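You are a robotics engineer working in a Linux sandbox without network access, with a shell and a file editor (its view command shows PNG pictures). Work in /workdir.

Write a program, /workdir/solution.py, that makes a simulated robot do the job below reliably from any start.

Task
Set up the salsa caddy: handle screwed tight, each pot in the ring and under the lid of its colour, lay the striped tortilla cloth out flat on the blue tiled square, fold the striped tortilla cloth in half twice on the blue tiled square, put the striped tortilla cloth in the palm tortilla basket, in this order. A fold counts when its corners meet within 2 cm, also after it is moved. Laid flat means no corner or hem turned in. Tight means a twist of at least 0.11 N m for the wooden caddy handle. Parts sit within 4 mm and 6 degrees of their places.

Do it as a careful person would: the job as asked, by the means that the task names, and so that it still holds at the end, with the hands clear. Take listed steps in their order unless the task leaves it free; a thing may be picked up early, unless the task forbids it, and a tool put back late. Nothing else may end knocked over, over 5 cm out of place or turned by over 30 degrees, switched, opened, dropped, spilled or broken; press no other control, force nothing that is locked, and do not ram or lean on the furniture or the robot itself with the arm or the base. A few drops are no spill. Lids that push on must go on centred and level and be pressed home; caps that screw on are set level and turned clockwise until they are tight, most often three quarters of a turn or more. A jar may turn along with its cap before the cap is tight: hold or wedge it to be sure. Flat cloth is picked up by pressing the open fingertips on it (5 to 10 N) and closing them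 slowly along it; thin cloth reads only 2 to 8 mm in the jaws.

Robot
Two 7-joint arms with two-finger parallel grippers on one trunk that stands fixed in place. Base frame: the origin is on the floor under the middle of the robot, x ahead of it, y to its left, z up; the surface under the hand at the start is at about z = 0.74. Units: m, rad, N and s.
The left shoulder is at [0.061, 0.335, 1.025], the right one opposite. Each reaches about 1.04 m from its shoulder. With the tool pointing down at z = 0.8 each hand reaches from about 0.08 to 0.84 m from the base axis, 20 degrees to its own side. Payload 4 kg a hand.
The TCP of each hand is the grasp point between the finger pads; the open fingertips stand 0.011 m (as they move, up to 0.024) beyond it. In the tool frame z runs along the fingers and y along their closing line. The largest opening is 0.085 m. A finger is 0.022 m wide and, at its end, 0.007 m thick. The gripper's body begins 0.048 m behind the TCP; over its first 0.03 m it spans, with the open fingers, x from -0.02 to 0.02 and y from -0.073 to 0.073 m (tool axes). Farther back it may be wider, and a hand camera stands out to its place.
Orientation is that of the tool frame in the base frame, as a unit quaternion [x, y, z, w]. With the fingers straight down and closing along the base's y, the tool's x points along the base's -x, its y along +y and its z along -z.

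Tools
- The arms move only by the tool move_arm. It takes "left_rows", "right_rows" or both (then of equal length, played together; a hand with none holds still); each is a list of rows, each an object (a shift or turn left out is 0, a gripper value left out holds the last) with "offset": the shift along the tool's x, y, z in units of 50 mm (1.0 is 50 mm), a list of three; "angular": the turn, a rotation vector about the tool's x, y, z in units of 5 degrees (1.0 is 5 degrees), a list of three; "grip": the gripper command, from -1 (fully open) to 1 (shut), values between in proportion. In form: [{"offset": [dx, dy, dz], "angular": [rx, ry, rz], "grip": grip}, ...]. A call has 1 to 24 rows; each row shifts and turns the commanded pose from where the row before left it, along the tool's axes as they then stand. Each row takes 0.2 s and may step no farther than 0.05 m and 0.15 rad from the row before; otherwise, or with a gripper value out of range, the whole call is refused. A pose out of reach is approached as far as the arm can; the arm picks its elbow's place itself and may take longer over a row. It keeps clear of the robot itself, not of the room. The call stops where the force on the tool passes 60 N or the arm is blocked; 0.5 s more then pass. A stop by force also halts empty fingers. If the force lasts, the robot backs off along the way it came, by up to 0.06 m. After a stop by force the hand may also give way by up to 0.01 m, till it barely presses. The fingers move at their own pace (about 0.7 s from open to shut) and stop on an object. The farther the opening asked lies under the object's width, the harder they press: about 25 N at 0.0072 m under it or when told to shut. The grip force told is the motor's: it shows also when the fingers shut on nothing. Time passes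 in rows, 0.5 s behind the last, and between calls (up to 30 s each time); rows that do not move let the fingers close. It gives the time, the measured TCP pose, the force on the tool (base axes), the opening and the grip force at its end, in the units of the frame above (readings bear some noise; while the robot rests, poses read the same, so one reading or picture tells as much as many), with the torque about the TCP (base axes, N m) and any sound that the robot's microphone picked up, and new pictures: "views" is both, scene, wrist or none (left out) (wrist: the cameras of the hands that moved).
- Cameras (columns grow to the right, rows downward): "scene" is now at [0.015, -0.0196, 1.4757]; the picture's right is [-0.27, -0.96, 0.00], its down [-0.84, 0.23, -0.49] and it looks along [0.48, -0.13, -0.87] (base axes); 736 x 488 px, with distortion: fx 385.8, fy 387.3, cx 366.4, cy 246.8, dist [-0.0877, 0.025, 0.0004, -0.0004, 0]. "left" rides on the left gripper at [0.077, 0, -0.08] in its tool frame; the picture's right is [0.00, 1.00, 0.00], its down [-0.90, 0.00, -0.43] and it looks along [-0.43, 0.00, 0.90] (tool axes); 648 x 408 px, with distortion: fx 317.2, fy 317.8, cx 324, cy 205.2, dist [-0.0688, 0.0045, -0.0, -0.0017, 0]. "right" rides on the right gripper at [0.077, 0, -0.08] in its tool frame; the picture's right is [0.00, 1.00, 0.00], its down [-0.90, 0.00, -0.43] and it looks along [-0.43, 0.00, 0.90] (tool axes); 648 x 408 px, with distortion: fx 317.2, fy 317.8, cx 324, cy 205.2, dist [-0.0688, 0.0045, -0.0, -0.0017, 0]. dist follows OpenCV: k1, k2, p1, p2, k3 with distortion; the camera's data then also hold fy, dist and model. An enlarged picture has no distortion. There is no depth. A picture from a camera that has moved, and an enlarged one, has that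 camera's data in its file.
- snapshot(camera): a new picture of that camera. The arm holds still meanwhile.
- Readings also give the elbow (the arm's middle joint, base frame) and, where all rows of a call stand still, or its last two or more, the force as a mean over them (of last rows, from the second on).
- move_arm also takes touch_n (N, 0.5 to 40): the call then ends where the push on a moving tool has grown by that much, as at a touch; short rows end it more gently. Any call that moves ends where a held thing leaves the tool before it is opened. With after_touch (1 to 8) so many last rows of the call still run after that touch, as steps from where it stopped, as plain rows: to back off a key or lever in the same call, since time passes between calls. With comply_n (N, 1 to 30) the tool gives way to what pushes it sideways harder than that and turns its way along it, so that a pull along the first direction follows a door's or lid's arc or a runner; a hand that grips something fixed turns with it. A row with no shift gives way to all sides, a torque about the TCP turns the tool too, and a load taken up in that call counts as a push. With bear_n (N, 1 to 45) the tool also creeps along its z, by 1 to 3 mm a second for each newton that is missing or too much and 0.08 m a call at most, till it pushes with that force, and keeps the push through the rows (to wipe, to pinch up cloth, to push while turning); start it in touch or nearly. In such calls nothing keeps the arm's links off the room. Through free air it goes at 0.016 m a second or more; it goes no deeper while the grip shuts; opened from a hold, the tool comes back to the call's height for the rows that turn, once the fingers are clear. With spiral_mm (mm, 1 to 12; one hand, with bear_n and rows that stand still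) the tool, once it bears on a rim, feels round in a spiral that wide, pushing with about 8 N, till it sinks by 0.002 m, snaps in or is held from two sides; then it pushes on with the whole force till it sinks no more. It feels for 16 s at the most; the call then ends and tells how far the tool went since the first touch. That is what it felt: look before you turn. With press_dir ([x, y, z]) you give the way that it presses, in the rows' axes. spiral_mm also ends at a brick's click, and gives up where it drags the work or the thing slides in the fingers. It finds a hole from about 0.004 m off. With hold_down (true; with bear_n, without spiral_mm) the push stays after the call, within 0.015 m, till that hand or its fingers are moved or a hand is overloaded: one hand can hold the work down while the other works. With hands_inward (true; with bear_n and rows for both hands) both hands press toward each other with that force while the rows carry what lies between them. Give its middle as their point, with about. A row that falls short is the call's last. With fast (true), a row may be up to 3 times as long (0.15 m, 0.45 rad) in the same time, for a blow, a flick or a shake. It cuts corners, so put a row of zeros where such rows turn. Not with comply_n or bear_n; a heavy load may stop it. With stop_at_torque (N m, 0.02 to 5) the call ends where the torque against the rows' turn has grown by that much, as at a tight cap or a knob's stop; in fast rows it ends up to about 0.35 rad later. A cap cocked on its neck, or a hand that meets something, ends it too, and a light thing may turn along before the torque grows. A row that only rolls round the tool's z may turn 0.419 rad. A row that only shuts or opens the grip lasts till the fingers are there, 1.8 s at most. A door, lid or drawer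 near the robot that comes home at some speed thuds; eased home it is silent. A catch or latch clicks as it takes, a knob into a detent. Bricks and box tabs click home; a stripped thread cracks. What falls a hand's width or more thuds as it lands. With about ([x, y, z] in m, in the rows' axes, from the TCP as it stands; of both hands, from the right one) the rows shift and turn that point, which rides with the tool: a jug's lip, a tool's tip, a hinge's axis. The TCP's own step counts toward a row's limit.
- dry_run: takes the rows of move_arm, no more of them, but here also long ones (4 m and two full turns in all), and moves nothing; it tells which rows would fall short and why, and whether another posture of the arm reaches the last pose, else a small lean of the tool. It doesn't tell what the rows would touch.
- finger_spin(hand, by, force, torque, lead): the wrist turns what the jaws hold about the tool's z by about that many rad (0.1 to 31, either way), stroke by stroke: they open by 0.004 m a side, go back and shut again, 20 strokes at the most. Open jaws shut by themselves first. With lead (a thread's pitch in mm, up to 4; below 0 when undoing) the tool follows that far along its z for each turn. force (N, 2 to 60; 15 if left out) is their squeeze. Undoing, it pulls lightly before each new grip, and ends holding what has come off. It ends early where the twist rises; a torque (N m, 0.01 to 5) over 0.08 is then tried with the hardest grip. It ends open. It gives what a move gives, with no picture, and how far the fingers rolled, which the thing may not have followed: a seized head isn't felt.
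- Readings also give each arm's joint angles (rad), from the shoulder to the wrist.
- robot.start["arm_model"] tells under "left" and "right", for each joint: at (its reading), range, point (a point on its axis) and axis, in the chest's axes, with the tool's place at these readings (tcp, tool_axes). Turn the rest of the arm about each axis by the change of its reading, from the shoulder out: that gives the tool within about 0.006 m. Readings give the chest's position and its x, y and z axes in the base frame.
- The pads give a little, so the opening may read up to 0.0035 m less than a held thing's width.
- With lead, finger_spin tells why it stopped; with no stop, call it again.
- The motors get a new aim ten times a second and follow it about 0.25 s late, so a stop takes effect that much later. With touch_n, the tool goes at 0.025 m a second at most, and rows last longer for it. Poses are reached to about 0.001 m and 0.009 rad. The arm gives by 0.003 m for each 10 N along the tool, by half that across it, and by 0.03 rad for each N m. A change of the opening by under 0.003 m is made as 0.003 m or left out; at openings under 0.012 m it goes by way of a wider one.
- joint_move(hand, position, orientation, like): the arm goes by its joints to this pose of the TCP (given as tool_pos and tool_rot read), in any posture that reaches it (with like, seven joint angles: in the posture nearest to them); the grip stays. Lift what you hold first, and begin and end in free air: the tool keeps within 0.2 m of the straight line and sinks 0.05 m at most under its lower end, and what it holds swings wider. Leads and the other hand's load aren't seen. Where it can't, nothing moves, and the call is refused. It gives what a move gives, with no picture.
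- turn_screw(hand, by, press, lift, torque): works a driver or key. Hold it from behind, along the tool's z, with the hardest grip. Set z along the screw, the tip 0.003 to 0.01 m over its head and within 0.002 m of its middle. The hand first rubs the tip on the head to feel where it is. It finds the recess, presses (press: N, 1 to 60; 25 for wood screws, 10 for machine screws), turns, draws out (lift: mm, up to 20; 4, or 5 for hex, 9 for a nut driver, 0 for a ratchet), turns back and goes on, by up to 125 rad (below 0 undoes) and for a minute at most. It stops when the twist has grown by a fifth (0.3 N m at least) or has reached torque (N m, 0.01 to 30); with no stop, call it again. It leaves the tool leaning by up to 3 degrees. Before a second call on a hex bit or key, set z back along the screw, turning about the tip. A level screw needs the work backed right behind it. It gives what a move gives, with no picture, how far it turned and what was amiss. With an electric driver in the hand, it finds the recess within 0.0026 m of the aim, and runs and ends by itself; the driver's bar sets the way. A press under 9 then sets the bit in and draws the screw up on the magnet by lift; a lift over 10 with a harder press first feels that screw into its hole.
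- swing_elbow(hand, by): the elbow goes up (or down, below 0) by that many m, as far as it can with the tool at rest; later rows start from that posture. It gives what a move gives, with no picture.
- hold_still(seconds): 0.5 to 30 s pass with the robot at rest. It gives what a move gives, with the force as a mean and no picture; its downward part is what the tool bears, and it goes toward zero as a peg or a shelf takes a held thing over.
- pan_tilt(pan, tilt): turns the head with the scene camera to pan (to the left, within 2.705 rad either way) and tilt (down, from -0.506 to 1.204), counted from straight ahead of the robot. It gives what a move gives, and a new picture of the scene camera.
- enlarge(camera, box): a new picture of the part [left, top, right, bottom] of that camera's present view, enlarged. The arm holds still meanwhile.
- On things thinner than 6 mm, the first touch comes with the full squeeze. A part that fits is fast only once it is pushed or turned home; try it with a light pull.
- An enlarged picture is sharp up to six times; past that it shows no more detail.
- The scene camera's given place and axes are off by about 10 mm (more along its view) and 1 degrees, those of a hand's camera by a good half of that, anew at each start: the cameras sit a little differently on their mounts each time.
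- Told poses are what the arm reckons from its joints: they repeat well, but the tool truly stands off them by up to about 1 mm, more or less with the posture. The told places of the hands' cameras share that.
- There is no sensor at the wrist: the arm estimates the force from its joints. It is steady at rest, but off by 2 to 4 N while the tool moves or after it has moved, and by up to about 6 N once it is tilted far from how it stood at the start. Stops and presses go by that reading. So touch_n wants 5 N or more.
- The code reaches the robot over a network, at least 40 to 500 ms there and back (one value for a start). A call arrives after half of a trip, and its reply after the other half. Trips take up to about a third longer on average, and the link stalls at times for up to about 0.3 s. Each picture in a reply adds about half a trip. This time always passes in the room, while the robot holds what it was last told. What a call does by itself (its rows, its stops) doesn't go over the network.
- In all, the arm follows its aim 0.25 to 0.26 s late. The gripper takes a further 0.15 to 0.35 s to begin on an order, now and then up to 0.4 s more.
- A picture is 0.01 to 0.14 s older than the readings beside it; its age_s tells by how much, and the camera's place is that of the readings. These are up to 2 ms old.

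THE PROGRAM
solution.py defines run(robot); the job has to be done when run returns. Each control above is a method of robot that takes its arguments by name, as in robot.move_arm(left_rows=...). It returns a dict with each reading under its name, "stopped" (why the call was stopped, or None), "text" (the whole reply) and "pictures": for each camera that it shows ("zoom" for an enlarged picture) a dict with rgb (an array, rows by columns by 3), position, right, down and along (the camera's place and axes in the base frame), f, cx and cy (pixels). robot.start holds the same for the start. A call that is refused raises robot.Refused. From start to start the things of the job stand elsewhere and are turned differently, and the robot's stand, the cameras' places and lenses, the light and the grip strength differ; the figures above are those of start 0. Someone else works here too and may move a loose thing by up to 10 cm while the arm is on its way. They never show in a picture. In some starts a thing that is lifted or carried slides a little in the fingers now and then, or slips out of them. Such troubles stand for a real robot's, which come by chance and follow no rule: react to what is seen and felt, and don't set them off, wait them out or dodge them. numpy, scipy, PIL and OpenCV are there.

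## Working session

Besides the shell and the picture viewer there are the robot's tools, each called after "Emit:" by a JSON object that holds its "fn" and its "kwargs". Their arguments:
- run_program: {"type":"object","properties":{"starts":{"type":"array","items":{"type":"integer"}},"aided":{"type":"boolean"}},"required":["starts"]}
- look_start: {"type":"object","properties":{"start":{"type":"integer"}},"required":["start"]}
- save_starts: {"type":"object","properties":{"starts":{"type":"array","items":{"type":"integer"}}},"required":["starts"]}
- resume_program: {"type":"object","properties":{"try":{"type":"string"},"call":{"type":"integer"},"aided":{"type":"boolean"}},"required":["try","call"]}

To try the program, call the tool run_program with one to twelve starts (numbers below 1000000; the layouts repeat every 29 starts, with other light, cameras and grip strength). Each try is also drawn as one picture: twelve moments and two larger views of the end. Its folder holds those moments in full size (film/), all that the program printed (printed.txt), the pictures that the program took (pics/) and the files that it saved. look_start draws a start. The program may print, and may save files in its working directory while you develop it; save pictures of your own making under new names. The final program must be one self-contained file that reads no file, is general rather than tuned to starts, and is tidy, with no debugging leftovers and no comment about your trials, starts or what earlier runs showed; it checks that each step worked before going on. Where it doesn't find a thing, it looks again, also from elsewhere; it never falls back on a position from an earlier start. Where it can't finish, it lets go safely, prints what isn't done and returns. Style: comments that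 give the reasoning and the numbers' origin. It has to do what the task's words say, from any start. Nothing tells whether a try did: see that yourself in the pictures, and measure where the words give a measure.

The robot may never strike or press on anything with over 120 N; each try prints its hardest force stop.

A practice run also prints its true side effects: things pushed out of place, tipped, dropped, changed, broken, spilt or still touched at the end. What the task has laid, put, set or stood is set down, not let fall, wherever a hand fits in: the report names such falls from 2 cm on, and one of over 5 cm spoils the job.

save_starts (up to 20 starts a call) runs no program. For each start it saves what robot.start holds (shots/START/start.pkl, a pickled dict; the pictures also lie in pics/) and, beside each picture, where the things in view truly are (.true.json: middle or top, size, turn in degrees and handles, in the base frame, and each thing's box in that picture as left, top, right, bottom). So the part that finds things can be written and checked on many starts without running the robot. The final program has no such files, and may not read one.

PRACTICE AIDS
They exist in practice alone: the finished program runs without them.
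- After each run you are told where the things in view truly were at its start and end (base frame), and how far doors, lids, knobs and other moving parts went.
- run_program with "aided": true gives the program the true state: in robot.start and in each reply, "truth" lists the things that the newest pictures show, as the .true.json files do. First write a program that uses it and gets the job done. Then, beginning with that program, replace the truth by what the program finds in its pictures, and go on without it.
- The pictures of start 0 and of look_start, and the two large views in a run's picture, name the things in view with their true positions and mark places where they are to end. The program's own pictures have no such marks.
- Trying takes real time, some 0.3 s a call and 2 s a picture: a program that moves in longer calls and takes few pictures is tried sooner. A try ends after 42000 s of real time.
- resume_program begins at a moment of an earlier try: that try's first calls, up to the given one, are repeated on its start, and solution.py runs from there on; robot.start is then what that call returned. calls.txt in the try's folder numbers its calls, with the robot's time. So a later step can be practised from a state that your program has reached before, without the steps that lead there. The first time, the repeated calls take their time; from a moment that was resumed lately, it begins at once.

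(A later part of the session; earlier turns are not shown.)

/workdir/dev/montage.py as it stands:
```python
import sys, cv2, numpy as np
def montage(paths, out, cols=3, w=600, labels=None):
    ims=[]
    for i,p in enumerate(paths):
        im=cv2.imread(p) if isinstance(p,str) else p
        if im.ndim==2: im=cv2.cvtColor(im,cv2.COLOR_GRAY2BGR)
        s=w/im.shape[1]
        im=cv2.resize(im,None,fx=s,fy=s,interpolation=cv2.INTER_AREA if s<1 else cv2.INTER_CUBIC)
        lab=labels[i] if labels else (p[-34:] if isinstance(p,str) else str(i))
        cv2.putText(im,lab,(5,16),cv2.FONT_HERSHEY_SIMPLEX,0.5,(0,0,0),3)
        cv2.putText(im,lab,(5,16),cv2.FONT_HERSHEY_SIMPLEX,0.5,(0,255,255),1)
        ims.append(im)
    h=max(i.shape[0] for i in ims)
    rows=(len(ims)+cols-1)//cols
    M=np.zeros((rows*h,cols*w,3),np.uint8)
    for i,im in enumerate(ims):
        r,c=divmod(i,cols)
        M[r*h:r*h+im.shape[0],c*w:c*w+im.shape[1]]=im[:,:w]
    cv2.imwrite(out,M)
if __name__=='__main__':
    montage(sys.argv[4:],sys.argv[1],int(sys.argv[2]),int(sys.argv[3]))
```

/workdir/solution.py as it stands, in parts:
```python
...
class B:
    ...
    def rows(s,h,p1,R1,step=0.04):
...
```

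```bash
cd /workdir; cat > dev/xlib.py <<'EOF'
import numpy as np, time, json, pickle, cv2
from scipy.spatial.transform import Rotation as Rot
np.set_printoptions(precision=4,suppress=True,linewidth=200)
def down(yaw=0.0,pitch=0.0):
    return Rot.from_euler('z',yaw).as_matrix()@Rot.from_euler('y',-pitch).as_matrix()@np.diag([-1.,1,-1])
def g_of(w): return float(np.clip(1-2*w/0.085,-1,1))
class B:
    def __init__(s,robot):
        s.r=robot; s.last=robot.start; s.n=0; s.T={}; s.note(robot.start,'start')
    def note(s,r,name):
        for x in r.get('truth') or []: s.T[x['name']]=x
        with open('log.pkl','ab') as f:
            pickle.dump((s.n,name,{k:v for k,v in r.items() if k!='pictures'}),f)
    def call(s,name,**k):
        t=time.time(); s.n+=1
        r=getattr(s.r,name)(**k)
        if 'left_tool_pos' in r: s.last=r
        s.note(r,name); s.dt=time.time()-t
        return r
    def pose(s,h):
        return np.array(s.last[h+'_tool_pos']),Rot.from_quat(s.last[h+'_tool_rot']).as_matrix()
    def extra(s):
        return [l for l in s.last['text'].split('\n') if not l.startswith(('left_','right_','chest','head','clock','truth'))]
    def show(s,h,tag=''):
        r=s.last
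        print(f"#{s.n} t={r['clock']} real={s.dt:.1f} {tag} {h} p={r[h+'_tool_pos']} F={r[h+'_ft_force']} M={r[h+'_moment']} o={r[h+'_opening']} g={r[h+'_finger_force']} q={r[h+'_joint angles']} stop={r['stopped']}",s.extra())
    def move(s,way,step=0.04,turn=0.14,tag='',**k):
        # way: list of dict hand->(p,R,grip) ; optional 'n','step'
        hands=[h for h in ('left','right') if any(h in w for w in way)]
        cur={h:s.pose(h) for h in hands}; rows={h:[] for h in hands}
        for w in way:
            n=w.get('n',1); seg={}
            for h in hands:
                p,R=cur[h]; t=list(w.get(h,()))+[None]*3
                p1=p if t[0] is None else np.array(t[0],float); R1=R if t[1] is None else t[1]
                rv=Rot.from_matrix(R.T@R1).as_rotvec(); seg[h]=(p1,R1,rv,t[2])
                n=int(max(n,np.ceil(np.linalg.norm(p1-p)/w.get('step',step)-1e-9),np.ceil(np.linalg.norm(rv)/turn)))
            for h in hands:
                p,R=cur[h]; p1,R1,rv,g=seg[h]
                for i in range(n):
                    row=dict(offset=[float(v) for v in R.T@(p1-p)/n/0.05],angular=[float(v) for v in np.degrees(rv/n)/5])
                    if g is not None: row['grip']=g if np.isscalar(g) else float(g[0]+(g[1]-g[0])*(i+1)/n)
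                    rows[h].append(row); R=R@Rot.from_rotvec(rv/n).as_matrix()
                cur[h]=(p1,R1)
        N=len(rows[hands[0]]); views=k.pop('views',None)
        for i in range(0,N,24):
            kk=dict(k)
            if i+24>=N and views: kk['views']=views
            r=s.call('move_arm',**{h+'_rows':rows[h][i:i+24] for h in hands},**kk)
            if r['stopped']: break
        for h in hands: s.show(h,tag)
        return r
    def go(s,h,p=None,R=None,g=None,n=1,**k):
        return s.move([{h:(p,R,g),'n':n}],**k)
    def cloth(s):
        c=s.T['striped tortilla cloth']; print('   cloth',{k:v for k,v in c.items() if k not in('name','box')}); return np.array(c.get('own_corners',c['corners']))
    def joint(s,h,p,R,like=None):
        k=dict(like=list(map(float,like))) if like is not None else {}
        r=s.call('joint_move',hand=h,position=list(map(float,p)),orientation=list(map(float,Rot.from_matrix(R).as_quat())),**k); s.show(h,'joint'); return r
def project(cam,P):
    P=np.atleast_2d(P)-np.array(cam['position']); z=P@np.array(cam['along']); x=P@np.array(cam['right'])/z; y=P@np.array(cam['down'])/z
    if 'dist' in cam:
        k1,k2,p1,p2,k3=cam['dist']; r2=x*x+y*y; d=1+k1*r2+k2*r2*r2
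        x,y=x*d+2*p1*x*y+p2*(r2+2*x*x),y*d+p1*(r2+2*y*y)+2*p2*x*y
    return np.c_[cam['f']*x+cam['cx'],cam.get('fy',cam['f'])*y+cam['cy']]
EOF
cat > dev/x1.py <<'EOF'
def run(robot):
    b=B(robot); C=b.cloth(); sq=np.array(b.T['blue tiled square']['top'])
    cam=robot.start['pictures']['scene']
    def zoom(P,h=110):
        u,v=project(cam,P)[0]; b.call('enlarge',camera='scene',box=[int(max(u-1.5*h,0)),int(max(v-h,0)),int(min(u+1.5*h,736)),int(min(v+h,488))]); return b.cloth()
    c=np.array(b.T['striped tortilla cloth']['centre'])
    b.go('left',[c[0],c[1],0.86],down(0),g=g_of(0.05),views='wrist')
    b.go('left',[c[0],c[1],0.79])
    b.go('left',[c[0],c[1],0.75],touch_n=5,views='wrist')
    b.go('left',g=(g_of(0.05),1),n=8,bear_n=6,views='wrist')
    b.go('left',[c[0],c[1],1.05],views='both'); b.cloth()
    b.go('right',[sq[0],sq[1]-0.3,1.0],down(np.pi/2,1.1))
    b.go('left',[sq[0],sq[1]+0.05,1.1],views='both'); C=b.cloth()
    b.call('snapshot',camera='right')
    zoom([sq[0],sq[1]+0.05,1.0])
    for a in (1,2,3):
        b.go('left',None,down(a*np.pi/2)); b.call('snapshot',camera='right'); b.cloth()
    b.go('left',None,down(np.pi))
    b.go('right',[sq[0],sq[1]-0.35,1.0],down(0))
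    b.move([{'left':([sq[0]+.12,sq[1],1.0],)},{'left':([sq[0]+.12,sq[1],.95],)},{'left':([sq[0]-.1,sq[1],.78],)}],step=0.02)
    zoom(sq)
    b.go('left',g=-1); b.go('left',[sq[0],sq[1],1.0],down(0),views='both')
    b.go('left',[sq[0],sq[1]+.3,1.0],down(0)); zoom(sq)
EOF
cat dev/xlib.py dev/x1.py > solution.py
```

```text
(no output)
```

Emit:
{"fn": "run_program", "kwargs": {"starts": [24,16], "aided": true}}

```text
start 24: the program ran to its end; ended at 58 s after 24 calls; force stops 0; side effects: none; picture: runs/004_start24/film.png
truly, at the start (base frame, m): stone caddy base middle [0.603, -0.378, 0.756], turned -107.0 degrees; red salsa pot middle [0.461, -0.173, 0.765], turned 123.0 degrees; red pot lid middle [0.323, -0.286, 0.763], turned -90.0 degrees; green salsa pot middle [0.274, -0.446, 0.767], turned -102.0 degrees; green pot lid middle [0.322, -0.364, 0.763], turned -90.0 degrees; white cream pot middle [0.402, -0.365, 0.769], turned -90.0 degrees; white pot lid middle [0.323, -0.208, 0.763], turned -90.0 degrees; wooden caddy handle middle [0.392, -0.443, 0.81], turned -90.0 degrees; striped tortilla cloth middle [0.652, 0.429, 0.758], its own corners [[0.774, 0.419, 0.741], [0.714, 0.461, 0.747], [0.612, 0.415, 0.741], [0.701, 0.394, 0.767]], 20% lying open; blue tiled square top [0.465, 0.03, 0.74], turned 90.0 degrees; tortilla basket top [0.385, 0.345, 0.745], turned -89.0 degrees; palm tortilla basket middle [0.385, 0.345, 0.76], turned -89.0 degrees; purple prep board middle [0.362, -0.322, 0.744], turned -90.0 degrees; caddy leaflet middle [0.848, 0.004, 0.873], turned -97.0 degrees
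truly, at the end (base frame, m): stone caddy base middle [0.603, -0.378, 0.756], turned -107.0 degrees; red salsa pot middle [0.461, -0.173, 0.765], turned 123.0 degrees; red pot lid middle [0.323, -0.286, 0.763], turned -90.0 degrees; green salsa pot middle [0.274, -0.446, 0.767], turned -102.0 degrees; green pot lid middle [0.322, -0.364, 0.763], turned -90.0 degrees; white cream pot middle [0.402, -0.365, 0.769], turned -90.0 degrees; white pot lid middle [0.323, -0.208, 0.763], turned -90.0 degrees; wooden caddy handle middle [0.392, -0.443, 0.81], turned -90.0 degrees; striped tortilla cloth middle [0.422, 0.025, 0.755], its own corners [[0.362, 0.006, 0.741], [0.573, 0.039, 0.754], [0.448, 0.024, 0.741], [0.34, 0.088, 0.741]], 30% lying open; blue tiled square top [0.465, 0.03, 0.74], turned 90.0 degrees; tortilla basket top [0.385, 0.345, 0.745], turned -89.0 degrees; palm tortilla basket middle [0.385, 0.345, 0.76], turned -89.0 degrees; purple prep board middle [0.362, -0.322, 0.744], turned -90.0 degrees
 F=[0.6, 0.2, 0.1] M=[-0.17, 0.18, 0.02] o=0.0034 g=21.5 q=[0.644, 0.394, 0.154, 1.194, -0.061, 1.553, -2.068] stop=None ["left joints allow a turn about the tool's z of: [5.934, -1.047]"]
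   cloth {'centre': [0.475, 0.09, 1.018], 'corners': [[0.492, 0.176, 1.02], [0.449, 0.001, 0.975], [0.527, 0.035, 1.013], [0.523, 0.162, 1.004]], 'top_z': 1.101, 'own_corners': [[0.527, 0.035, 1.013], [0.506, 0.105, 0.849], [0.46, 0.12, 0.995], [0.444, 0.031, 1.065]], 'lies_open': 0.13}
#16 t=37.9 real=26.2  left p=[0.4666, 0.0788, 1.099] F=[1.1, 0.2, -1.0] M=[-0.08, 0.07, -0.07] o=0.0034 g=21.7 q=[0.463, 0.408, -0.147, 1.176, 0.059, 1.564, -0.604] stop=None ["left joints allow a turn about the tool's z of: [4.363, -2.618]"]
#17 t=40.8 real=23.1  right p=[0.4646, -0.3207, 0.9999] F=[0.0, 0.3, 0.8] M=[-0.11, 0.03, -0.38] o=0.0851 g=0.1 q=[-0.768, 1.014, -1.827, 1.663, 0.988, 1.738, 2.115] stop=None ["right joints allow a turn about the tool's z of: [6.109, -1.047]"]
#19 t=47.4 real=9.5  left p=[0.3659, 0.0293, 0.7794] F=[2.3, 0.2, 1.8] M=[0.05, 0.31, 0.12] o=0.0034 g=21.5 q=[0.703, 0.675, -0.106, 1.904, 0.131, 0.571, -0.902] stop=None ["left joints allow a turn about the tool's z of: [4.887, -3.316]"]
   cloth {'centre': [0.423, 0.026, 0.756], 'corners': [[0.318, 0.03, 0.751], [0.483, -0.058, 0.754], [0.573, 0.039, 0.753], [0.426, 0.096, 0.755]], 'top_z': 0.787, 'own_corners': [[0.363, 0.005, 0.741], [0.573, 0.039, 0.753], [0.448, 0.024, 0.741], [0.339, 0.066, 0.766]], 'lies_open': 0.28}
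#21 t=49.7 real=12.5  left p=[0.3658, 0.0292, 0.7793] F=[1.7, 0.9, 0.5] M=[-0.03, 0.24, 0.12] o=0.0851 g=0.2 q=[0.702, 0.677, -0.11, 1.902, 0.133, 0.572, -0.897] stop=None ["left joints allow a turn about the tool's z of: [4.887, -3.316]"]
#22 t=55.2 real=6.6  left p=[0.4646, 0.0307, 1.0] F=[2.5, 0.4, -2.1] M=[-0.23, 0.5, -0.11] o=0.0851 g=0.0 q=[0.08, 0.726, -1.086, 1.326, 0.63, 1.449, 2.016] stop=None ["left joints allow a turn about the tool's z of: [1.396, -5.76]"]
#23 t=57.8 real=2.4  left p=[0.4642, 0.3301, 0.9997] F=[0.2, -1.3, 0.5] M=[0.17, 0.1, -0.07] o=0.0851 g=0.1 q=[-0.819, 0.599, -1.309, 1.665, 0.59, 1.342, 2.555] stop=None ["left joints allow a turn about the tool's z of: [1.047, -6.283]"]
   cloth {'centre': [0.422, 0.025, 0.755], 'corners': [[0.312, 0.026, 0.751], [0.483, -0.059, 0.749], [0.573, 0.039, 0.754], [0.34, 0.088, 0.741]], 'top_z': 0.788, 'own_corners': [[0.362, 0.006, 0.741], [0.573, 0.039, 0.754], [0.448, 0.024, 0.741], [0.34, 0.088, 0.741]], 'lies_open': 0.3}

start 16: the program ran to its end; ended at 48 s after 24 calls; force stops 0; side effects: none; picture: runs/004_start16/film.png
truly, at the start (base frame, m): stone caddy base middle [0.585, -0.22, 0.756], turned -90.0 degrees; red salsa pot middle [0.423, -0.136, 0.769], turned -94.0 degrees; red pot lid middle [0.322, -0.246, 0.763], turned -91.0 degrees; green salsa pot middle [0.402, -0.247, 0.769], turned -91.0 degrees; green pot lid middle [0.276, -0.32, 0.762], turned -172.0 degrees; white cream pot middle [0.401, -0.325, 0.769], turned -91.0 degrees; white pot lid middle [0.323, -0.168, 0.763], turned -91.0 degrees; wooden caddy handle middle [0.39, -0.403, 0.81], turned -91.0 degrees; striped tortilla cloth middle [0.668, 0.474, 0.757], its own corners [[0.78, 0.442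, 0.75], [0.714, 0.498, 0.742], [0.664, 0.479, 0.771], [0.723, 0.442, 0.779]], 20% lying open; blue tiled square top [0.465, 0.08, 0.74], turned 90.0 degrees; tortilla basket top [0.393, 0.397, 0.745], turned -87.0 degrees; palm tortilla basket middle [0.393, 0.397, 0.76], turned -87.0 degrees; purple prep board middle [0.362, -0.283, 0.744], turned -91.0 degrees
truly, at the end (base frame, m): stone caddy base middle [0.585, -0.22, 0.756], turned -90.0 degrees; red salsa pot middle [0.423, -0.136, 0.769], turned -94.0 degrees; red pot lid middle [0.322, -0.246, 0.763], turned -91.0 degrees; green salsa pot middle [0.402, -0.247, 0.769], turned -91.0 degrees; green pot lid middle [0.276, -0.32, 0.762], turned -172.0 degrees; white cream pot middle [0.401, -0.324, 0.769], turned -91.0 degrees; white pot lid middle [0.323, -0.168, 0.763], turned -91.0 degrees; wooden caddy handle middle [0.743, -0.435, 0.754], turned 169.0 degrees; striped tortilla cloth middle [0.563, 0.08, 0.757], its own corners [[0.465, 0.06, 0.741], [0.627, 0.076, 0.74], [0.531, 0.06, 0.761], [0.451, 0.107, 0.741]], 22% lying open; blue tiled square top [0.465, 0.08, 0.74], turned 90.0 degrees; tortilla basket top [0.393, 0.397, 0.745], turned -87.0 degrees; palm tortilla basket middle [0.393, 0.397, 0.76], turned -87.0 degrees; purple prep board middle [0.362, -0.283, 0.744], turned -91.0 degrees
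he tool's z of: [5.934, -0.698]"]
   cloth {'centre': [0.471, 0.14, 1.012], 'corners': [[0.43, 0.074, 0.935], [0.508, 0.035, 0.998], [0.498, 0.201, 1.037], [0.456, 0.206, 0.945]], 'top_z': 1.107, 'own_corners': [[0.508, 0.035, 0.998], [0.478, 0.198, 0.848], [0.466, 0.133, 1.087], [0.424, 0.086, 1.073]], 'lies_open': 0.13}
#16 t=33.4 real=22.3  left p=[0.4661, 0.1289, 1.1015] F=[0.2, -1.0, 0.4] M=[0.02, -0.24, -0.03] o=0.0027 g=36.2 q=[2.836, -0.651, 1.698, 1.297, 0.653, 1.712, -1.002] stop=None ["left joints allow a turn about the tool's z of: [4.363, -2.269]"]
#17 t=36.5 real=22.1  right p=[0.4651, -0.2697, 1.0005] F=[0.9, 2.0, 0.6] M=[-0.34, 0.19, -0.09] o=0.0853 g=0.0 q=[-0.635, 1.025, -1.834, 1.655, 1.004, 1.747, 1.998] stop=None ["right joints allow a turn about the tool's z of: [5.934, -1.222]"]
#19 t=40.1 real=7.8  left p=[0.5473, 0.0848, 0.9813] F=[1.4, 0.0, 0.6] M=[0.05, 0.16, -0.04] o=0.0027 g=36.0 q=[3.004, -1.093, 1.513, 1.248, 1.131, 1.763, -1.176] stop=None ["left joints allow a turn about the tool's z of: [4.189, -2.094]"]
   cloth {'centre': [0.559, 0.078, 0.891], 'corners': [[0.454, 0.039, 0.877], [0.621, 0.054, 0.918], [0.625, 0.095, 0.826], [0.503, 0.123, 0.954]], 'top_z': 0.988, 'own_corners': [[0.454, 0.039, 0.877], [0.628, 0.076, 0.741], [0.55, 0.084, 0.967], [0.503, 0.123, 0.954]], 'lies_open': 0.13}
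#21 t=42.1 real=8.0  left p=[0.5472, 0.0845, 0.9811] F=[1.3, -0.4, 0.7] M=[0.07, 0.13, -0.04] o=0.0853 g=0.0 q=[3.005, -1.094, 1.513, 1.244, 1.129, 1.765, -1.175] stop=None ["left joints allow a turn about the tool's z of: [4.189, -2.094]"]
#22 t=45.9 real=4.8  left p=[0.4917, 0.0817, 0.9937] F=[0.9, 0.2, -0.1] M=[-0.11, -0.11, 0.04] o=0.0853 g=0.1 q=[3.06, -0.651, 2.14, 1.415, 0.548, 1.361, -3.065] stop=None ['left hand out of reach, approached as far as the arm can: row 16 (row 16: joint 1, 7 at its end (1 is at the shoulder); short by 0.002 m and 0.07 rad)', "left joints allow a turn about the tool's z of: [6.283, 0.0]"]
#23 t=48.2 real=1.9  left p=[0.4665, 0.3807, 1.0002] F=[1.3, -1.7, -1.3] M=[0.23, -0.05, 0.14] o=0.0853 g=0.0 q=[2.7, -0.29, 2.808, 1.688, 0.096, 1.178, -3.049] stop=None ["left joints allow a turn about the tool's z of: [6.283, 0.0]"]
   cloth {'centre': [0.563, 0.08, 0.757], 'corners': [[0.465, 0.06, 0.741], [0.596, 0.005, 0.751], [0.652, 0.092, 0.741], [0.499, 0.154, 0.745]], 'top_z': 0.794, 'own_corners': [[0.465, 0.06, 0.741], [0.627, 0.076, 0.74], [0.531, 0.06, 0.761], [0.451, 0.107, 0.741]], 'lies_open': 0.22}
```

```bash
cd /workdir; stat -c '%y %n' runs/004_start*/solution.py runs/004_start*/log.pkl runs/004_start*/pics/000_left.png; cut -c1-150 runs/004_start24/printed.txt; grep "#19\|#6 " runs/004_start16/printed.txt; P=runs/004_start24/pics; python3 dev/montage.py view/m1.png 4 500 $(ls $P/*.png | tail -n +4)
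```

```text
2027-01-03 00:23:52.734531003 +0000 runs/004_start16/solution.py
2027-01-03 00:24:02.291833600 +0000 runs/004_start24/solution.py
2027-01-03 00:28:36.047363724 +0000 runs/004_start16/log.pkl
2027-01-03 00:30:39.215358193 +0000 runs/004_start24/log.pkl
1970-01-01 00:00:00.000000000 +0000 runs/004_start16/pics/000_left.png
1970-01-01 00:00:00.000000000 +0000 runs/004_start24/pics/000_left.png
   cloth {'centre': [0.652, 0.429, 0.758], 'corners': [[0.569, 0.388, 0.749], [0.736, 0.378, 0.742], [0.774, 0.419, 0.741], [0.576, 0.475, 0.761]], 't
#1 t=2.2 real=2.6  left p=[0.652, 0.4288, 0.86] F=[0.7, 0.5, 1.0] M=[-0.36, 0.03, 0.07] o=0.0505 g=0.0 q=[-0.431, 0.93, -0.585, 1.141, 0.492, 1.206, 3
#2 t=3.4 real=2.3  left p=[0.6524, 0.4288, 0.7902] F=[1.6, 0.5, 0.6] M=[-0.15, 0.13, 0.03] o=0.0505 g=0.1 q=[-0.424, 1.014, -0.552, 1.208, 0.536, 1.06
#3 t=5.5 real=10.1  left p=[0.6524, 0.4297, 0.7651] F=[1.4, 1.6, 0.9] M=[-0.28, 0.17, 0.03] o=0.0505 g=0.4 q=[-0.421, 1.049, -0.539, 1.218, 0.553, 1.0
#4 t=14.5 real=71.9  left p=[0.6532, 0.4294, 0.7699] F=[2.5, 1.0, 6.0] M=[-0.13, 0.3, -0.02] o=0.0084 g=8.1 q=[-0.422, 1.04, -0.543, 1.223, 0.553, 1.0
#5 t=17.1 real=25.0  left p=[0.6522, 0.4295, 1.0463] F=[0.9, 1.7, -0.3] M=[-0.31, 0.07, 0.12] o=0.0034 g=21.7 q=[-0.41, 0.846, -0.782, 0.724, 0.56, 1.
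   cloth {'centre': [0.637, 0.436, 0.966], 'corners': [[0.56, 0.479, 0.954], [0.552, 0.447, 0.971], [0.727, 0.419, 0.922], [0.691, 0.492, 0.964]], 'to
#6 t=20.9 real=32.2  right p=[0.4725, -0.2537, 1.0056] F=[1.4, 4.0, 0.9] M=[-0.41, 0.19, 0.0] o=0.0851 g=0.0 q=[-0.506, 1.922, -2.95, 1.89, 1.354, 2.0
#7 t=23.8 real=26.4  left p=[0.4665, 0.0791, 1.0989] F=[1.4, 1.6, 1.2] M=[-0.41, 0.15, -0.01] o=0.0034 g=21.5 q=[0.086, 0.522, -0.859, 1.164, 0.386, 1
   cloth {'centre': [0.451, 0.079, 1.019], 'corners': [[0.371, 0.122, 1.016], [0.369, 0.092, 1.022], [0.538, 0.052, 0.976], [0.513, 0.136, 1.011]], 't
   cloth {'centre': [0.452, 0.083, 1.019], 'corners': [[0.377, 0.127, 1.003], [0.374, 0.088, 1.018], [0.54, 0.061, 0.975], [0.515, 0.142, 1.017]], 'to
#10 t=27.7 real=28.6  left p=[0.4663, 0.0791, 1.0988] F=[0.6, 0.4, -0.8] M=[-0.21, 0.21, -0.03] o=0.0034 g=21.7 q=[0.262, 0.438, -0.49, 1.178, 0.202, 
   cloth {'centre': [0.46, 0.066, 1.019], 'corners': [[0.405, 0.125, 1.014], [0.416, -0.008, 1.003], [0.456, -0.011, 1.016], [0.485, 0.155, 0.976]], '
#12 t=31.1 real=28.9  left p=[0.4664, 0.0791, 1.0987] F=[1.1, 0.6, 0.1] M=[-0.15, 0.24, 0.05] o=0.0034 g=22.1 q=[0.456, 0.412, -0.157, 1.173, 0.063, 1
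   cloth {'centre': [0.478, 0.071, 1.018], 'corners': [[0.388, 0.095, 0.976], [0.424, 0.018, 1.013], [0.55, 0.024, 1.003], [0.554, 0.064, 1.015]], 'to
#14 t=34.5 real=27.2  left p=[0.4666, 0.079, 1.0988] F=[0.6, 0.2, 0.1] M=[-0.17, 0.18, 0.02] o=0.0034 g=21.5 q=[0.644, 0.394, 0.154, 1.194, -0.061, 1.
   cloth {'centre': [0.475, 0.09, 1.018], 'corners': [[0.492, 0.176, 1.02], [0.449, 0.001, 0.975], [0.527, 0.035, 1.013], [0.523, 0.162, 1.004]], 'top
#16 t=37.9 real=26.2  left p=[0.4666, 0.0788, 1.099] F=[1.1, 0.2, -1.0] M=[-0.08, 0.07, -0.07] o=0.0034 g=21.7 q=[0.463, 0.408, -0.147, 1.176, 0.059, 
#17 t=40.8 real=23.1  right p=[0.4646, -0.3207, 0.9999] F=[0.0, 0.3, 0.8] M=[-0.11, 0.03, -0.38] o=0.0851 g=0.1 q=[-0.768, 1.014, -1.827, 1.663, 0.988
#19 t=47.4 real=9.5  left p=[0.3659, 0.0293, 0.7794] F=[2.3, 0.2, 1.8] M=[0.05, 0.31, 0.12] o=0.0034 g=21.5 q=[0.703, 0.675, -0.106, 1.904, 0.131, 0.5
   cloth {'centre': [0.423, 0.026, 0.756], 'corners': [[0.318, 0.03, 0.751], [0.483, -0.058, 0.754], [0.573, 0.039, 0.753], [0.426, 0.096, 0.755]], 't
#21 t=49.7 real=12.5  left p=[0.3658, 0.0292, 0.7793] F=[1.7, 0.9, 0.5] M=[-0.03, 0.24, 0.12] o=0.0851 g=0.2 q=[0.702, 0.677, -0.11, 1.902, 0.133, 0.5
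#22 t=55.2 real=6.6  left p=[0.4646, 0.0307, 1.0] F=[2.5, 0.4, -2.1] M=[-0.23, 0.5, -0.11] o=0.0851 g=0.0 q=[0.08, 0.726, -1.086, 1.326, 0.63, 1.449, 
#23 t=57.8 real=2.4  left p=[0.4642, 0.3301, 0.9997] F=[0.2, -1.3, 0.5] M=[0.17, 0.1, -0.07] o=0.0851 g=0.1 q=[-0.819, 0.599, -1.309, 1.665, 0.59, 1.3
   cloth {'centre': [0.422, 0.025, 0.755], 'corners': [[0.312, 0.026, 0.751], [0.483, -0.059, 0.749], [0.573, 0.039, 0.754], [0.34, 0.088, 0.741]], 't
#6 t=17.2 real=25.5  right p=[0.4635, -0.202, 1.0072] F=[-1.6, -0.1, -1.4] M=[-0.06, -0.2, -0.15] o=0.0853 g=0.1 q=[-0.363, 1.96, -3.014, 1.948, 1.401, 2.046, 3.054] stop=None ['right hand out of reach, approached as far as the arm can: row 13 (row 13: joint 6, 7 at its end (1 is at the shoulder); short by 0.009 m and 0.105 rad)', "right joints allow a turn about the tool's z of: [6.283, 0.0]"]
#19 t=40.1 real=7.8  left p=[0.5473, 0.0848, 0.9813] F=[1.4, 0.0, 0.6] M=[0.05, 0.16, -0.04] o=0.0027 g=36.0 q=[3.004, -1.093, 1.513, 1.248, 1.131, 1.763, -1.176] stop=None ["left joints allow a turn about the tool's z of: [4.189, -2.094]"]
```

View /workdir/view/m1.png

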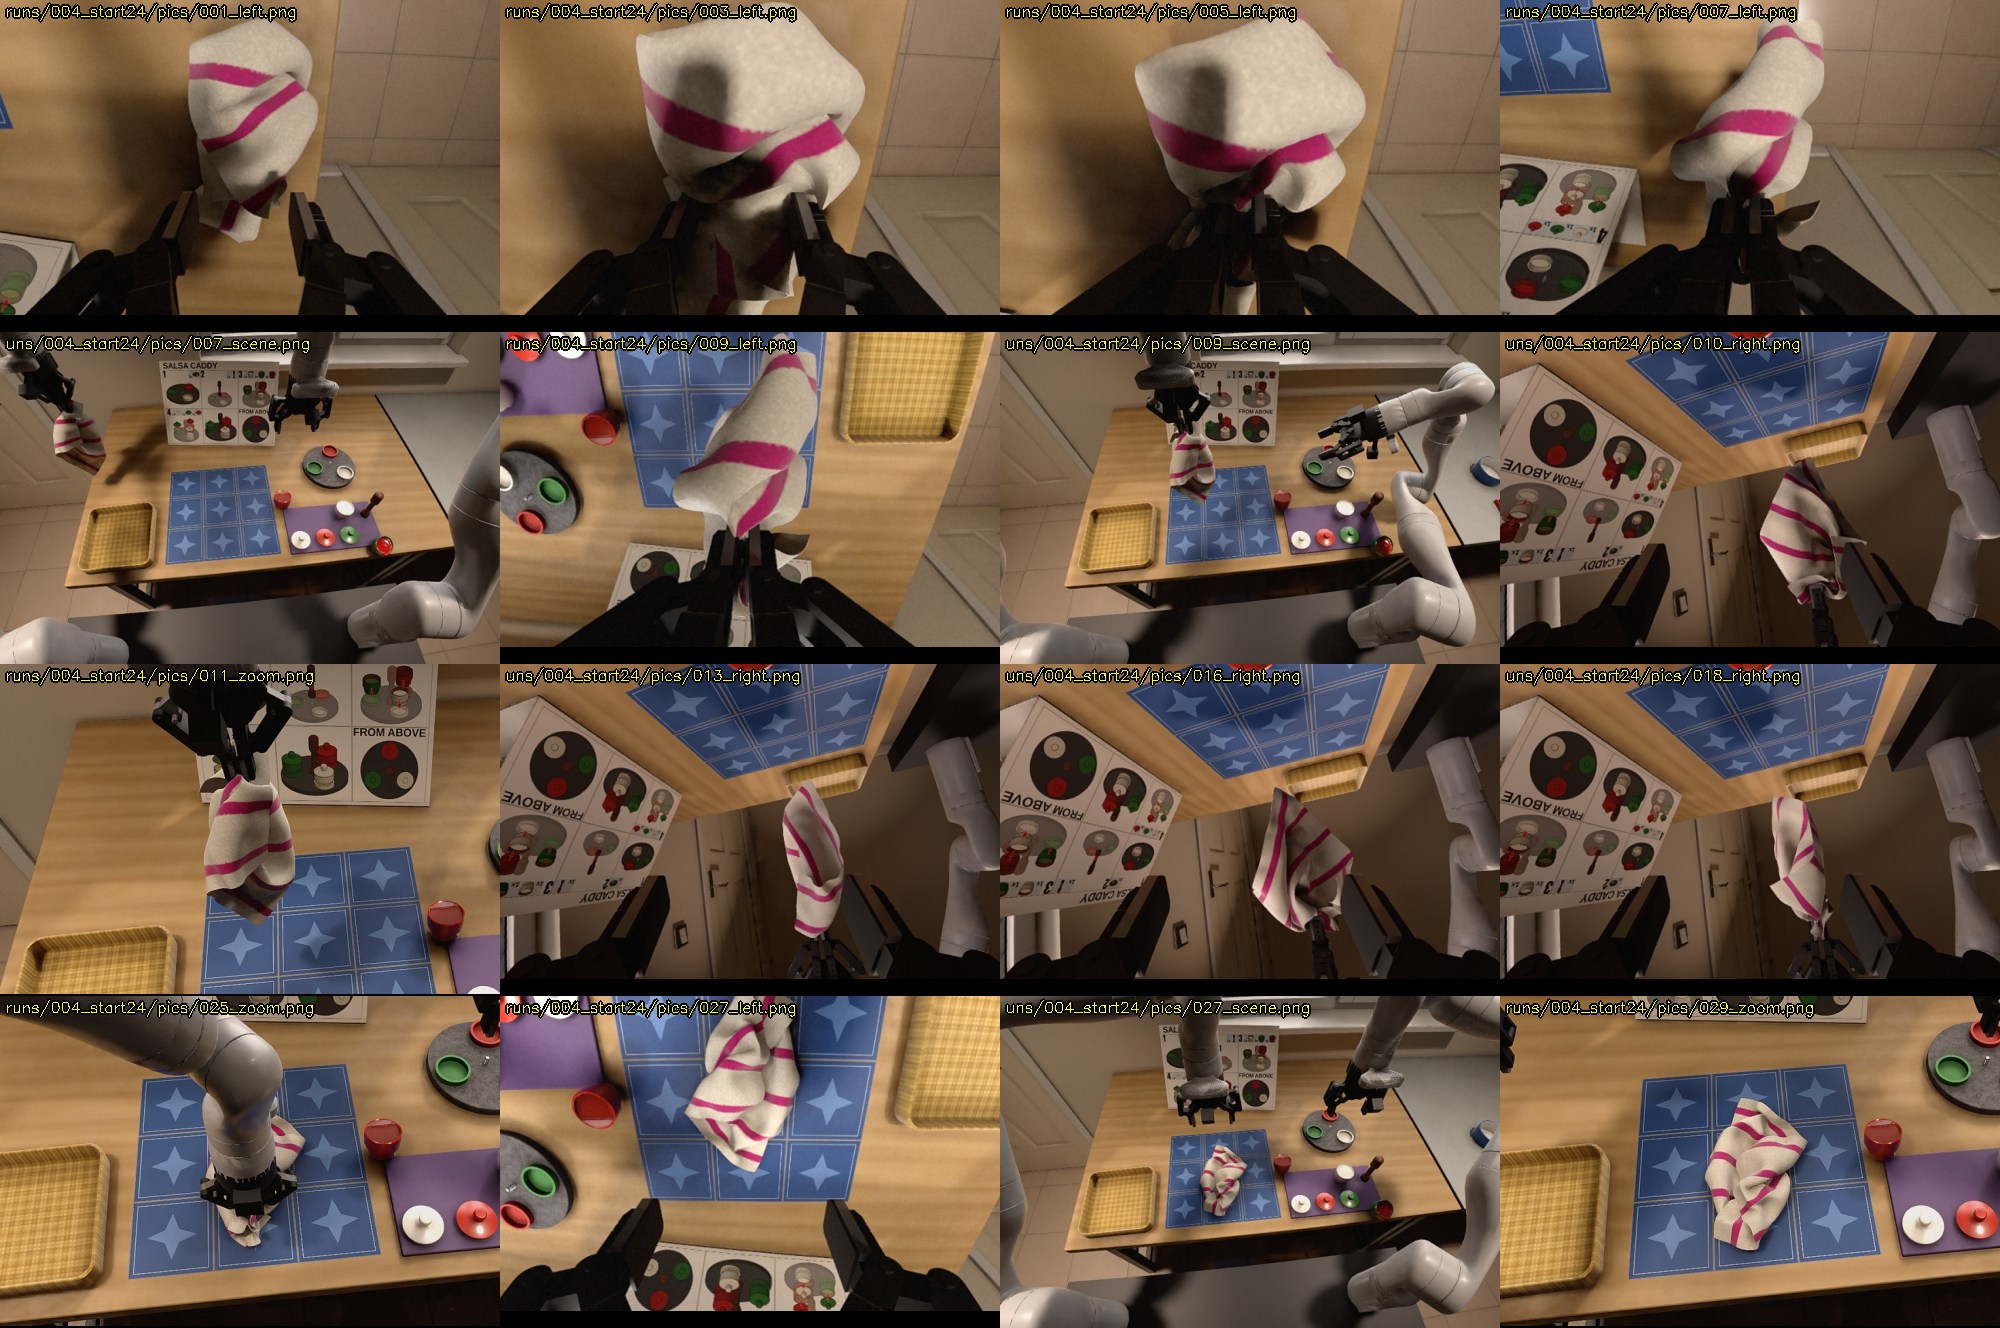

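View /workdir/runs/004_start16/film.png

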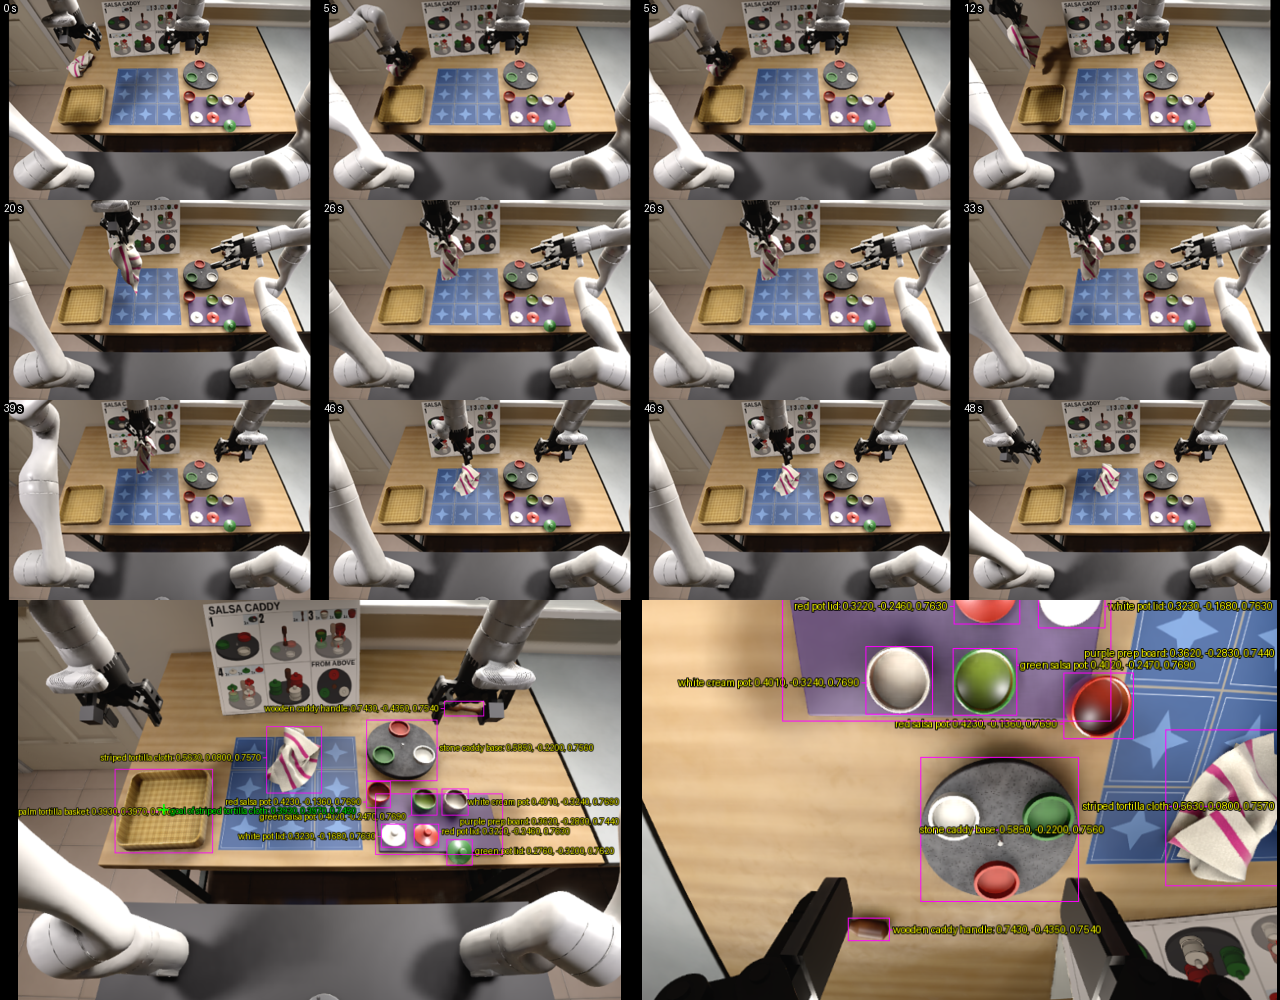

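```bash
cd /workdir; cat > dev/logs.py <<'EOF'
import pickle,json,glob,cv2,numpy as np,os
def load(run):
    out=[]
    with open(run+'/log.pkl','rb') as f:
        while True:
            try: out.append(pickle.load(f))
            except EOFError: break
    return out
def pic(path):
    c=json.load(open(path[:-4]+'.json')); c={k:(np.array(v) if isinstance(v,list) else v) for k,v in c.items()}
    c['rgb']=cv2.imread(path)[:,:,::-1].copy(); return c
EOF
python3 - <<'EOF'
import sys; sys.path.insert(0,'dev')
from logs import *
for n,name,r in load('runs/004_start16'):
    if n in (3,4,18): print(n,name,{k:v for k,v in r.items() if k not in('truth','text')})
EOF
cat >> dev/xlib.py <<'EOF'
SH={'left':np.array([0.06,0.33,1.025]),'right':np.array([0.06,-0.33,1.025])}
def lean(h,p,R,reach=0.70):
    p=np.array(p,float); d=p-SH[h]; ax=np.cross([d[0],d[1],0],[0,0,1.]); ax/=np.linalg.norm(ax)
    for a in np.arange(0,1.3,0.02):
        Rl=Rot.from_rotvec(ax*a).as_matrix()@R
        if np.linalg.norm(d-0.31*Rl[:,2])<reach: break
    return Rl
def L(h,p,yaw,g=None): return (np.array(p,float),lean(h,p,down(yaw)),g)
LIKE={'left':[-0.3,0.4,-0.6,1.5,0.25,1.35,0.0],'right':[-0.3,0.4,-0.6,1.5,0.25,1.35,0.0]}
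def home(b):
    for h,s in (('left',1),('right',-1)):
        b.joint(h,[0.42,s*0.36,1.03],down(np.pi),LIKE[h])
def zoom(b,P,w=0.3):
    cam=b.cam; u,v=project(cam,P)[0]; h=w*cam['f']/np.linalg.norm(np.array(P)-cam['position'])*0.8
    b.call('enlarge',camera='scene',box=[int(max(u-1.5*h,0)),int(max(v-h,0)),int(min(u+1.5*h,736)),int(min(v+h,488))]); return b.cloth()
EOF
cat > dev/x2.py <<'EOF'
def run(robot):
    b=B(robot); C=b.cloth(); sq=np.array(b.T['blue tiled square']['top'])
    b.cam=robot.start['pictures']['scene']; home(b)
    var=int(b.cam['f']*10)%4; print('var',var)
    c=np.array(b.T['striped tortilla cloth']['centre']); c[0]-=0.04; h='left'
    b.move([{h:L(h,[c[0],c[1],0.86],np.pi,g_of(0.04))},{h:L(h,[c[0],c[1],0.772],np.pi),'step':.02}])
    b.move([{h:L(h,[c[0],c[1],0.773],np.pi,1),'n':4}])
    b.move([{h:L(h,[c[0],c[1],0.9],np.pi)},{h:L(h,[sq[0]+.1,sq[1]+.05,1.12],np.pi)}],views='scene'); C=b.cloth()
    i=np.argmin(C[:,2]); ln=1.12-C[i,2]; print('low',i,ln)
    b.move([{h:L(h,[sq[0]+.15,sq[1]+.05,.74+ln],np.pi)},{h:L(h,[sq[0]+.1-ln*.3,sq[1]+.05,.74+ln*.7],np.pi)},{h:L(h,[sq[0]+.1-ln*.9,sq[1]+.05,.78],np.pi)},{h:(None,None,g_of(.05)),'n':3}])
    b.move([{h:L(h,[sq[0]-.1,sq[1]+.05,.9],np.pi)},{h:L(h,[.42,.45,1.0],np.pi)}]); C=zoom(b,sq)
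    cen=np.array(b.T['striped tortilla cloth']['centre']); d=cen-C[i]; d[2]=0; d/=np.linalg.norm(d)
    yaw=np.arctan2(d[1],d[0])+(np.pi/2 if var%2 else 0); yaw=(yaw-np.pi/2)%np.pi+np.pi/2
    p=C[i]+d*(0.025 if var<2 else 0.015); w=0.04
    b.move([{h:L(h,[p[0],p[1],0.86],yaw,g_of(w))},{h:L(h,[p[0],p[1],0.775],yaw),'step':.03}])
    b.move([{h:L(h,[p[0],p[1],0.755],yaw)}],touch_n=5,views='wrist')
    z=b.pose(h)[0][2]
    b.move([{h:L(h,[p[0],p[1],z+0.002],yaw,(g_of(w),1)),'n':6},{'n':2}],views='wrist'); b.cloth()
    b.move([{h:L(h,[p[0],p[1],0.8],yaw),'n':3},{h:L(h,[sq[0]-.1,sq[1]+.05,1.2],np.pi)}],views='both'); b.cloth()
    zoom(b,[sq[0]-.1,sq[1]+.05,1.0],.25)
    b.move([{h:L(h,[sq[0]-.19,sq[1],1.15],np.pi)},{h:L(h,[sq[0]-.05,sq[1],1.0],np.pi)},{h:L(h,[sq[0]+.19,sq[1],.775],np.pi)}]); b.move([{h:(None,None,g_of(.05)),'n':2}])
    b.move([{h:L(h,[sq[0]+.15,sq[1]+.05,.9],np.pi)},{h:L(h,[.42,.45,1.0],np.pi)}]); C=zoom(b,sq)
EOF
cat dev/xlib.py dev/x2.py > solution.py
```

```text
3 move_arm {'stopped': "stopped in row 2 (left hand): the force on the tool changed by as much as was asked; the commanded pose now lies on the row's line, as far along as the tool got", 'clock': 5.5, 'left_tool_pos': [0.6688, 0.4742, 0.7649], 'left_tool_rot': [-0.001, 1.0, -0.001, 0.001], 'left_ft_force': [-0.2, -0.3, 3.1], 'left_moment': [-0.16, -0.12, 0.19], 'left_opening': 0.0504, 'left_finger_force': 0.3, 'left_joint angles': [2.416, -1.412, 1.749, 1.138, 1.351, 1.475, 2.751], 'left_elbow': [0.379, 0.5948, 1.0971], 'right_tool_pos': [0.453, -0.079, 1.0521], 'right_tool_rot': [0.001, 1.0, 0.0, 0.0], 'right_ft_force': [0.3, -0.2, -0.3], 'right_moment': [0.0, -0.04, 0.06], 'right_opening': 0.0853, 'right_finger_force': 0.1, 'right_joint angles': [0.333, 0.408, -0.361, 1.351, 0.143, 1.408,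 2.45], 'right_elbow': [0.2181, -0.281, 1.412], "left joints allow a turn about the tool's z of": [0.175, -6.283], 'chest position': [-0.0001, 0.0, 1.0248], 'chest axes': [[1.0, 0.0, 0.0], [0.0, 1.0, 0.0], [0.0, 0.0, 1.0]], 'head pan, tilt': [0.003, 1.07], 'stopped in row 2 (left hand)': "the force on the tool changed by as much as was asked; the commanded pose now lies on the row's line, as far along as the tool got"}
4 move_arm {'stopped': None, 'clock': 9.5, 'left_tool_pos': [0.669, 0.4743, 0.7685], 'left_tool_rot': [0.0, 1.0, 0.0, 0.002], 'left_ft_force': [0.2, -1.0, 6.4], 'left_mean force': [0.1, -1.38, 6.79], 'left_moment': [0.15, -0.15, 0.09], 'left_opening': 0.0027, 'left_finger_force': 37.1, 'left_joint angles': [2.417, -1.407, 1.747, 1.138, 1.349, 1.478, 2.754], 'left_elbow': [0.3791, 0.595, 1.0999], 'right_tool_pos': [0.453, -0.079, 1.0522], 'right_tool_rot': [0.001, 1.0, 0.0, 0.0], 'right_ft_force': [0.3, -0.1, -0.2], 'right_mean force': [0.3, -0.09, -0.22], 'right_moment': [-0.03, -0.08, 0.1], 'right_opening': 0.0853, 'right_finger_force': 0.1, 'right_joint angles': [0.333, 0.408, -0.361, 1.351, 0.143, 1.408, 2.45], 'right_elbow': [0.2181, -0.281, 1.412], "left joints allow a turn about the tool's z of": [0.175, -6.283], 'chest position': [-0.0002, -0.0001, 1.0248], 'chest axes': [[1.0, 0.0, 0.0001], [0.0, 1.0, 0.0001], [-0.0001, -0.0001, 1.0]], 'head pan, tilt': [0.003, 1.07]}
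18 move_arm {'stopped': None, 'clock': 39.1, 'left_tool_pos': [0.5791, 0.0843, 1.005], 'left_tool_rot': [1.0, 0.003, 0.001, 0.001], 'left_ft_force': [-0.6, 1.2, 0.9], 'left_moment': [-0.24, -0.2, 0.13], 'left_opening': 0.0027, 'left_finger_force': 36.4, 'left_joint angles': [3.065, -1.087, 1.527, 1.054, 1.159, 1.834, -1.051], 'left_elbow': [0.4291, 0.347, 1.226], 'left hand out of reach, approached as far as the arm can': 'row 9 (row 9: joint 1 at its end (1 is at the shoulder); short by 0.01 m and 0.0 rad)', 'right_tool_pos': [0.4654, -0.2698, 1.0002], 'right_tool_rot': [-0.002, 1.0, 0.0, 0.004], 'right_ft_force': [0.4, 2.0, 0.7], 'right_moment': [-0.17, 0.19, -0.07], 'right_opening': 0.0853, 'right_finger_force': 0.0, 'right_joint angles': [-0.635, 1.026, -1.834, 1.655, 1.004, 1.747, 1.998], 'right_elbow': [0.3392, -0.5521, 1.248], "left joints allow a turn about the tool's z of": [4.014, -1.92], 'chest position': [-0.0001, 0.0, 1.0248], 'chest axes': [[1.0, 0.0, 0.0], [0.0, 1.0, 0.0], [0.0, 0.0, 1.0]], 'head pan, tilt': [0.003, 1.07]}
```

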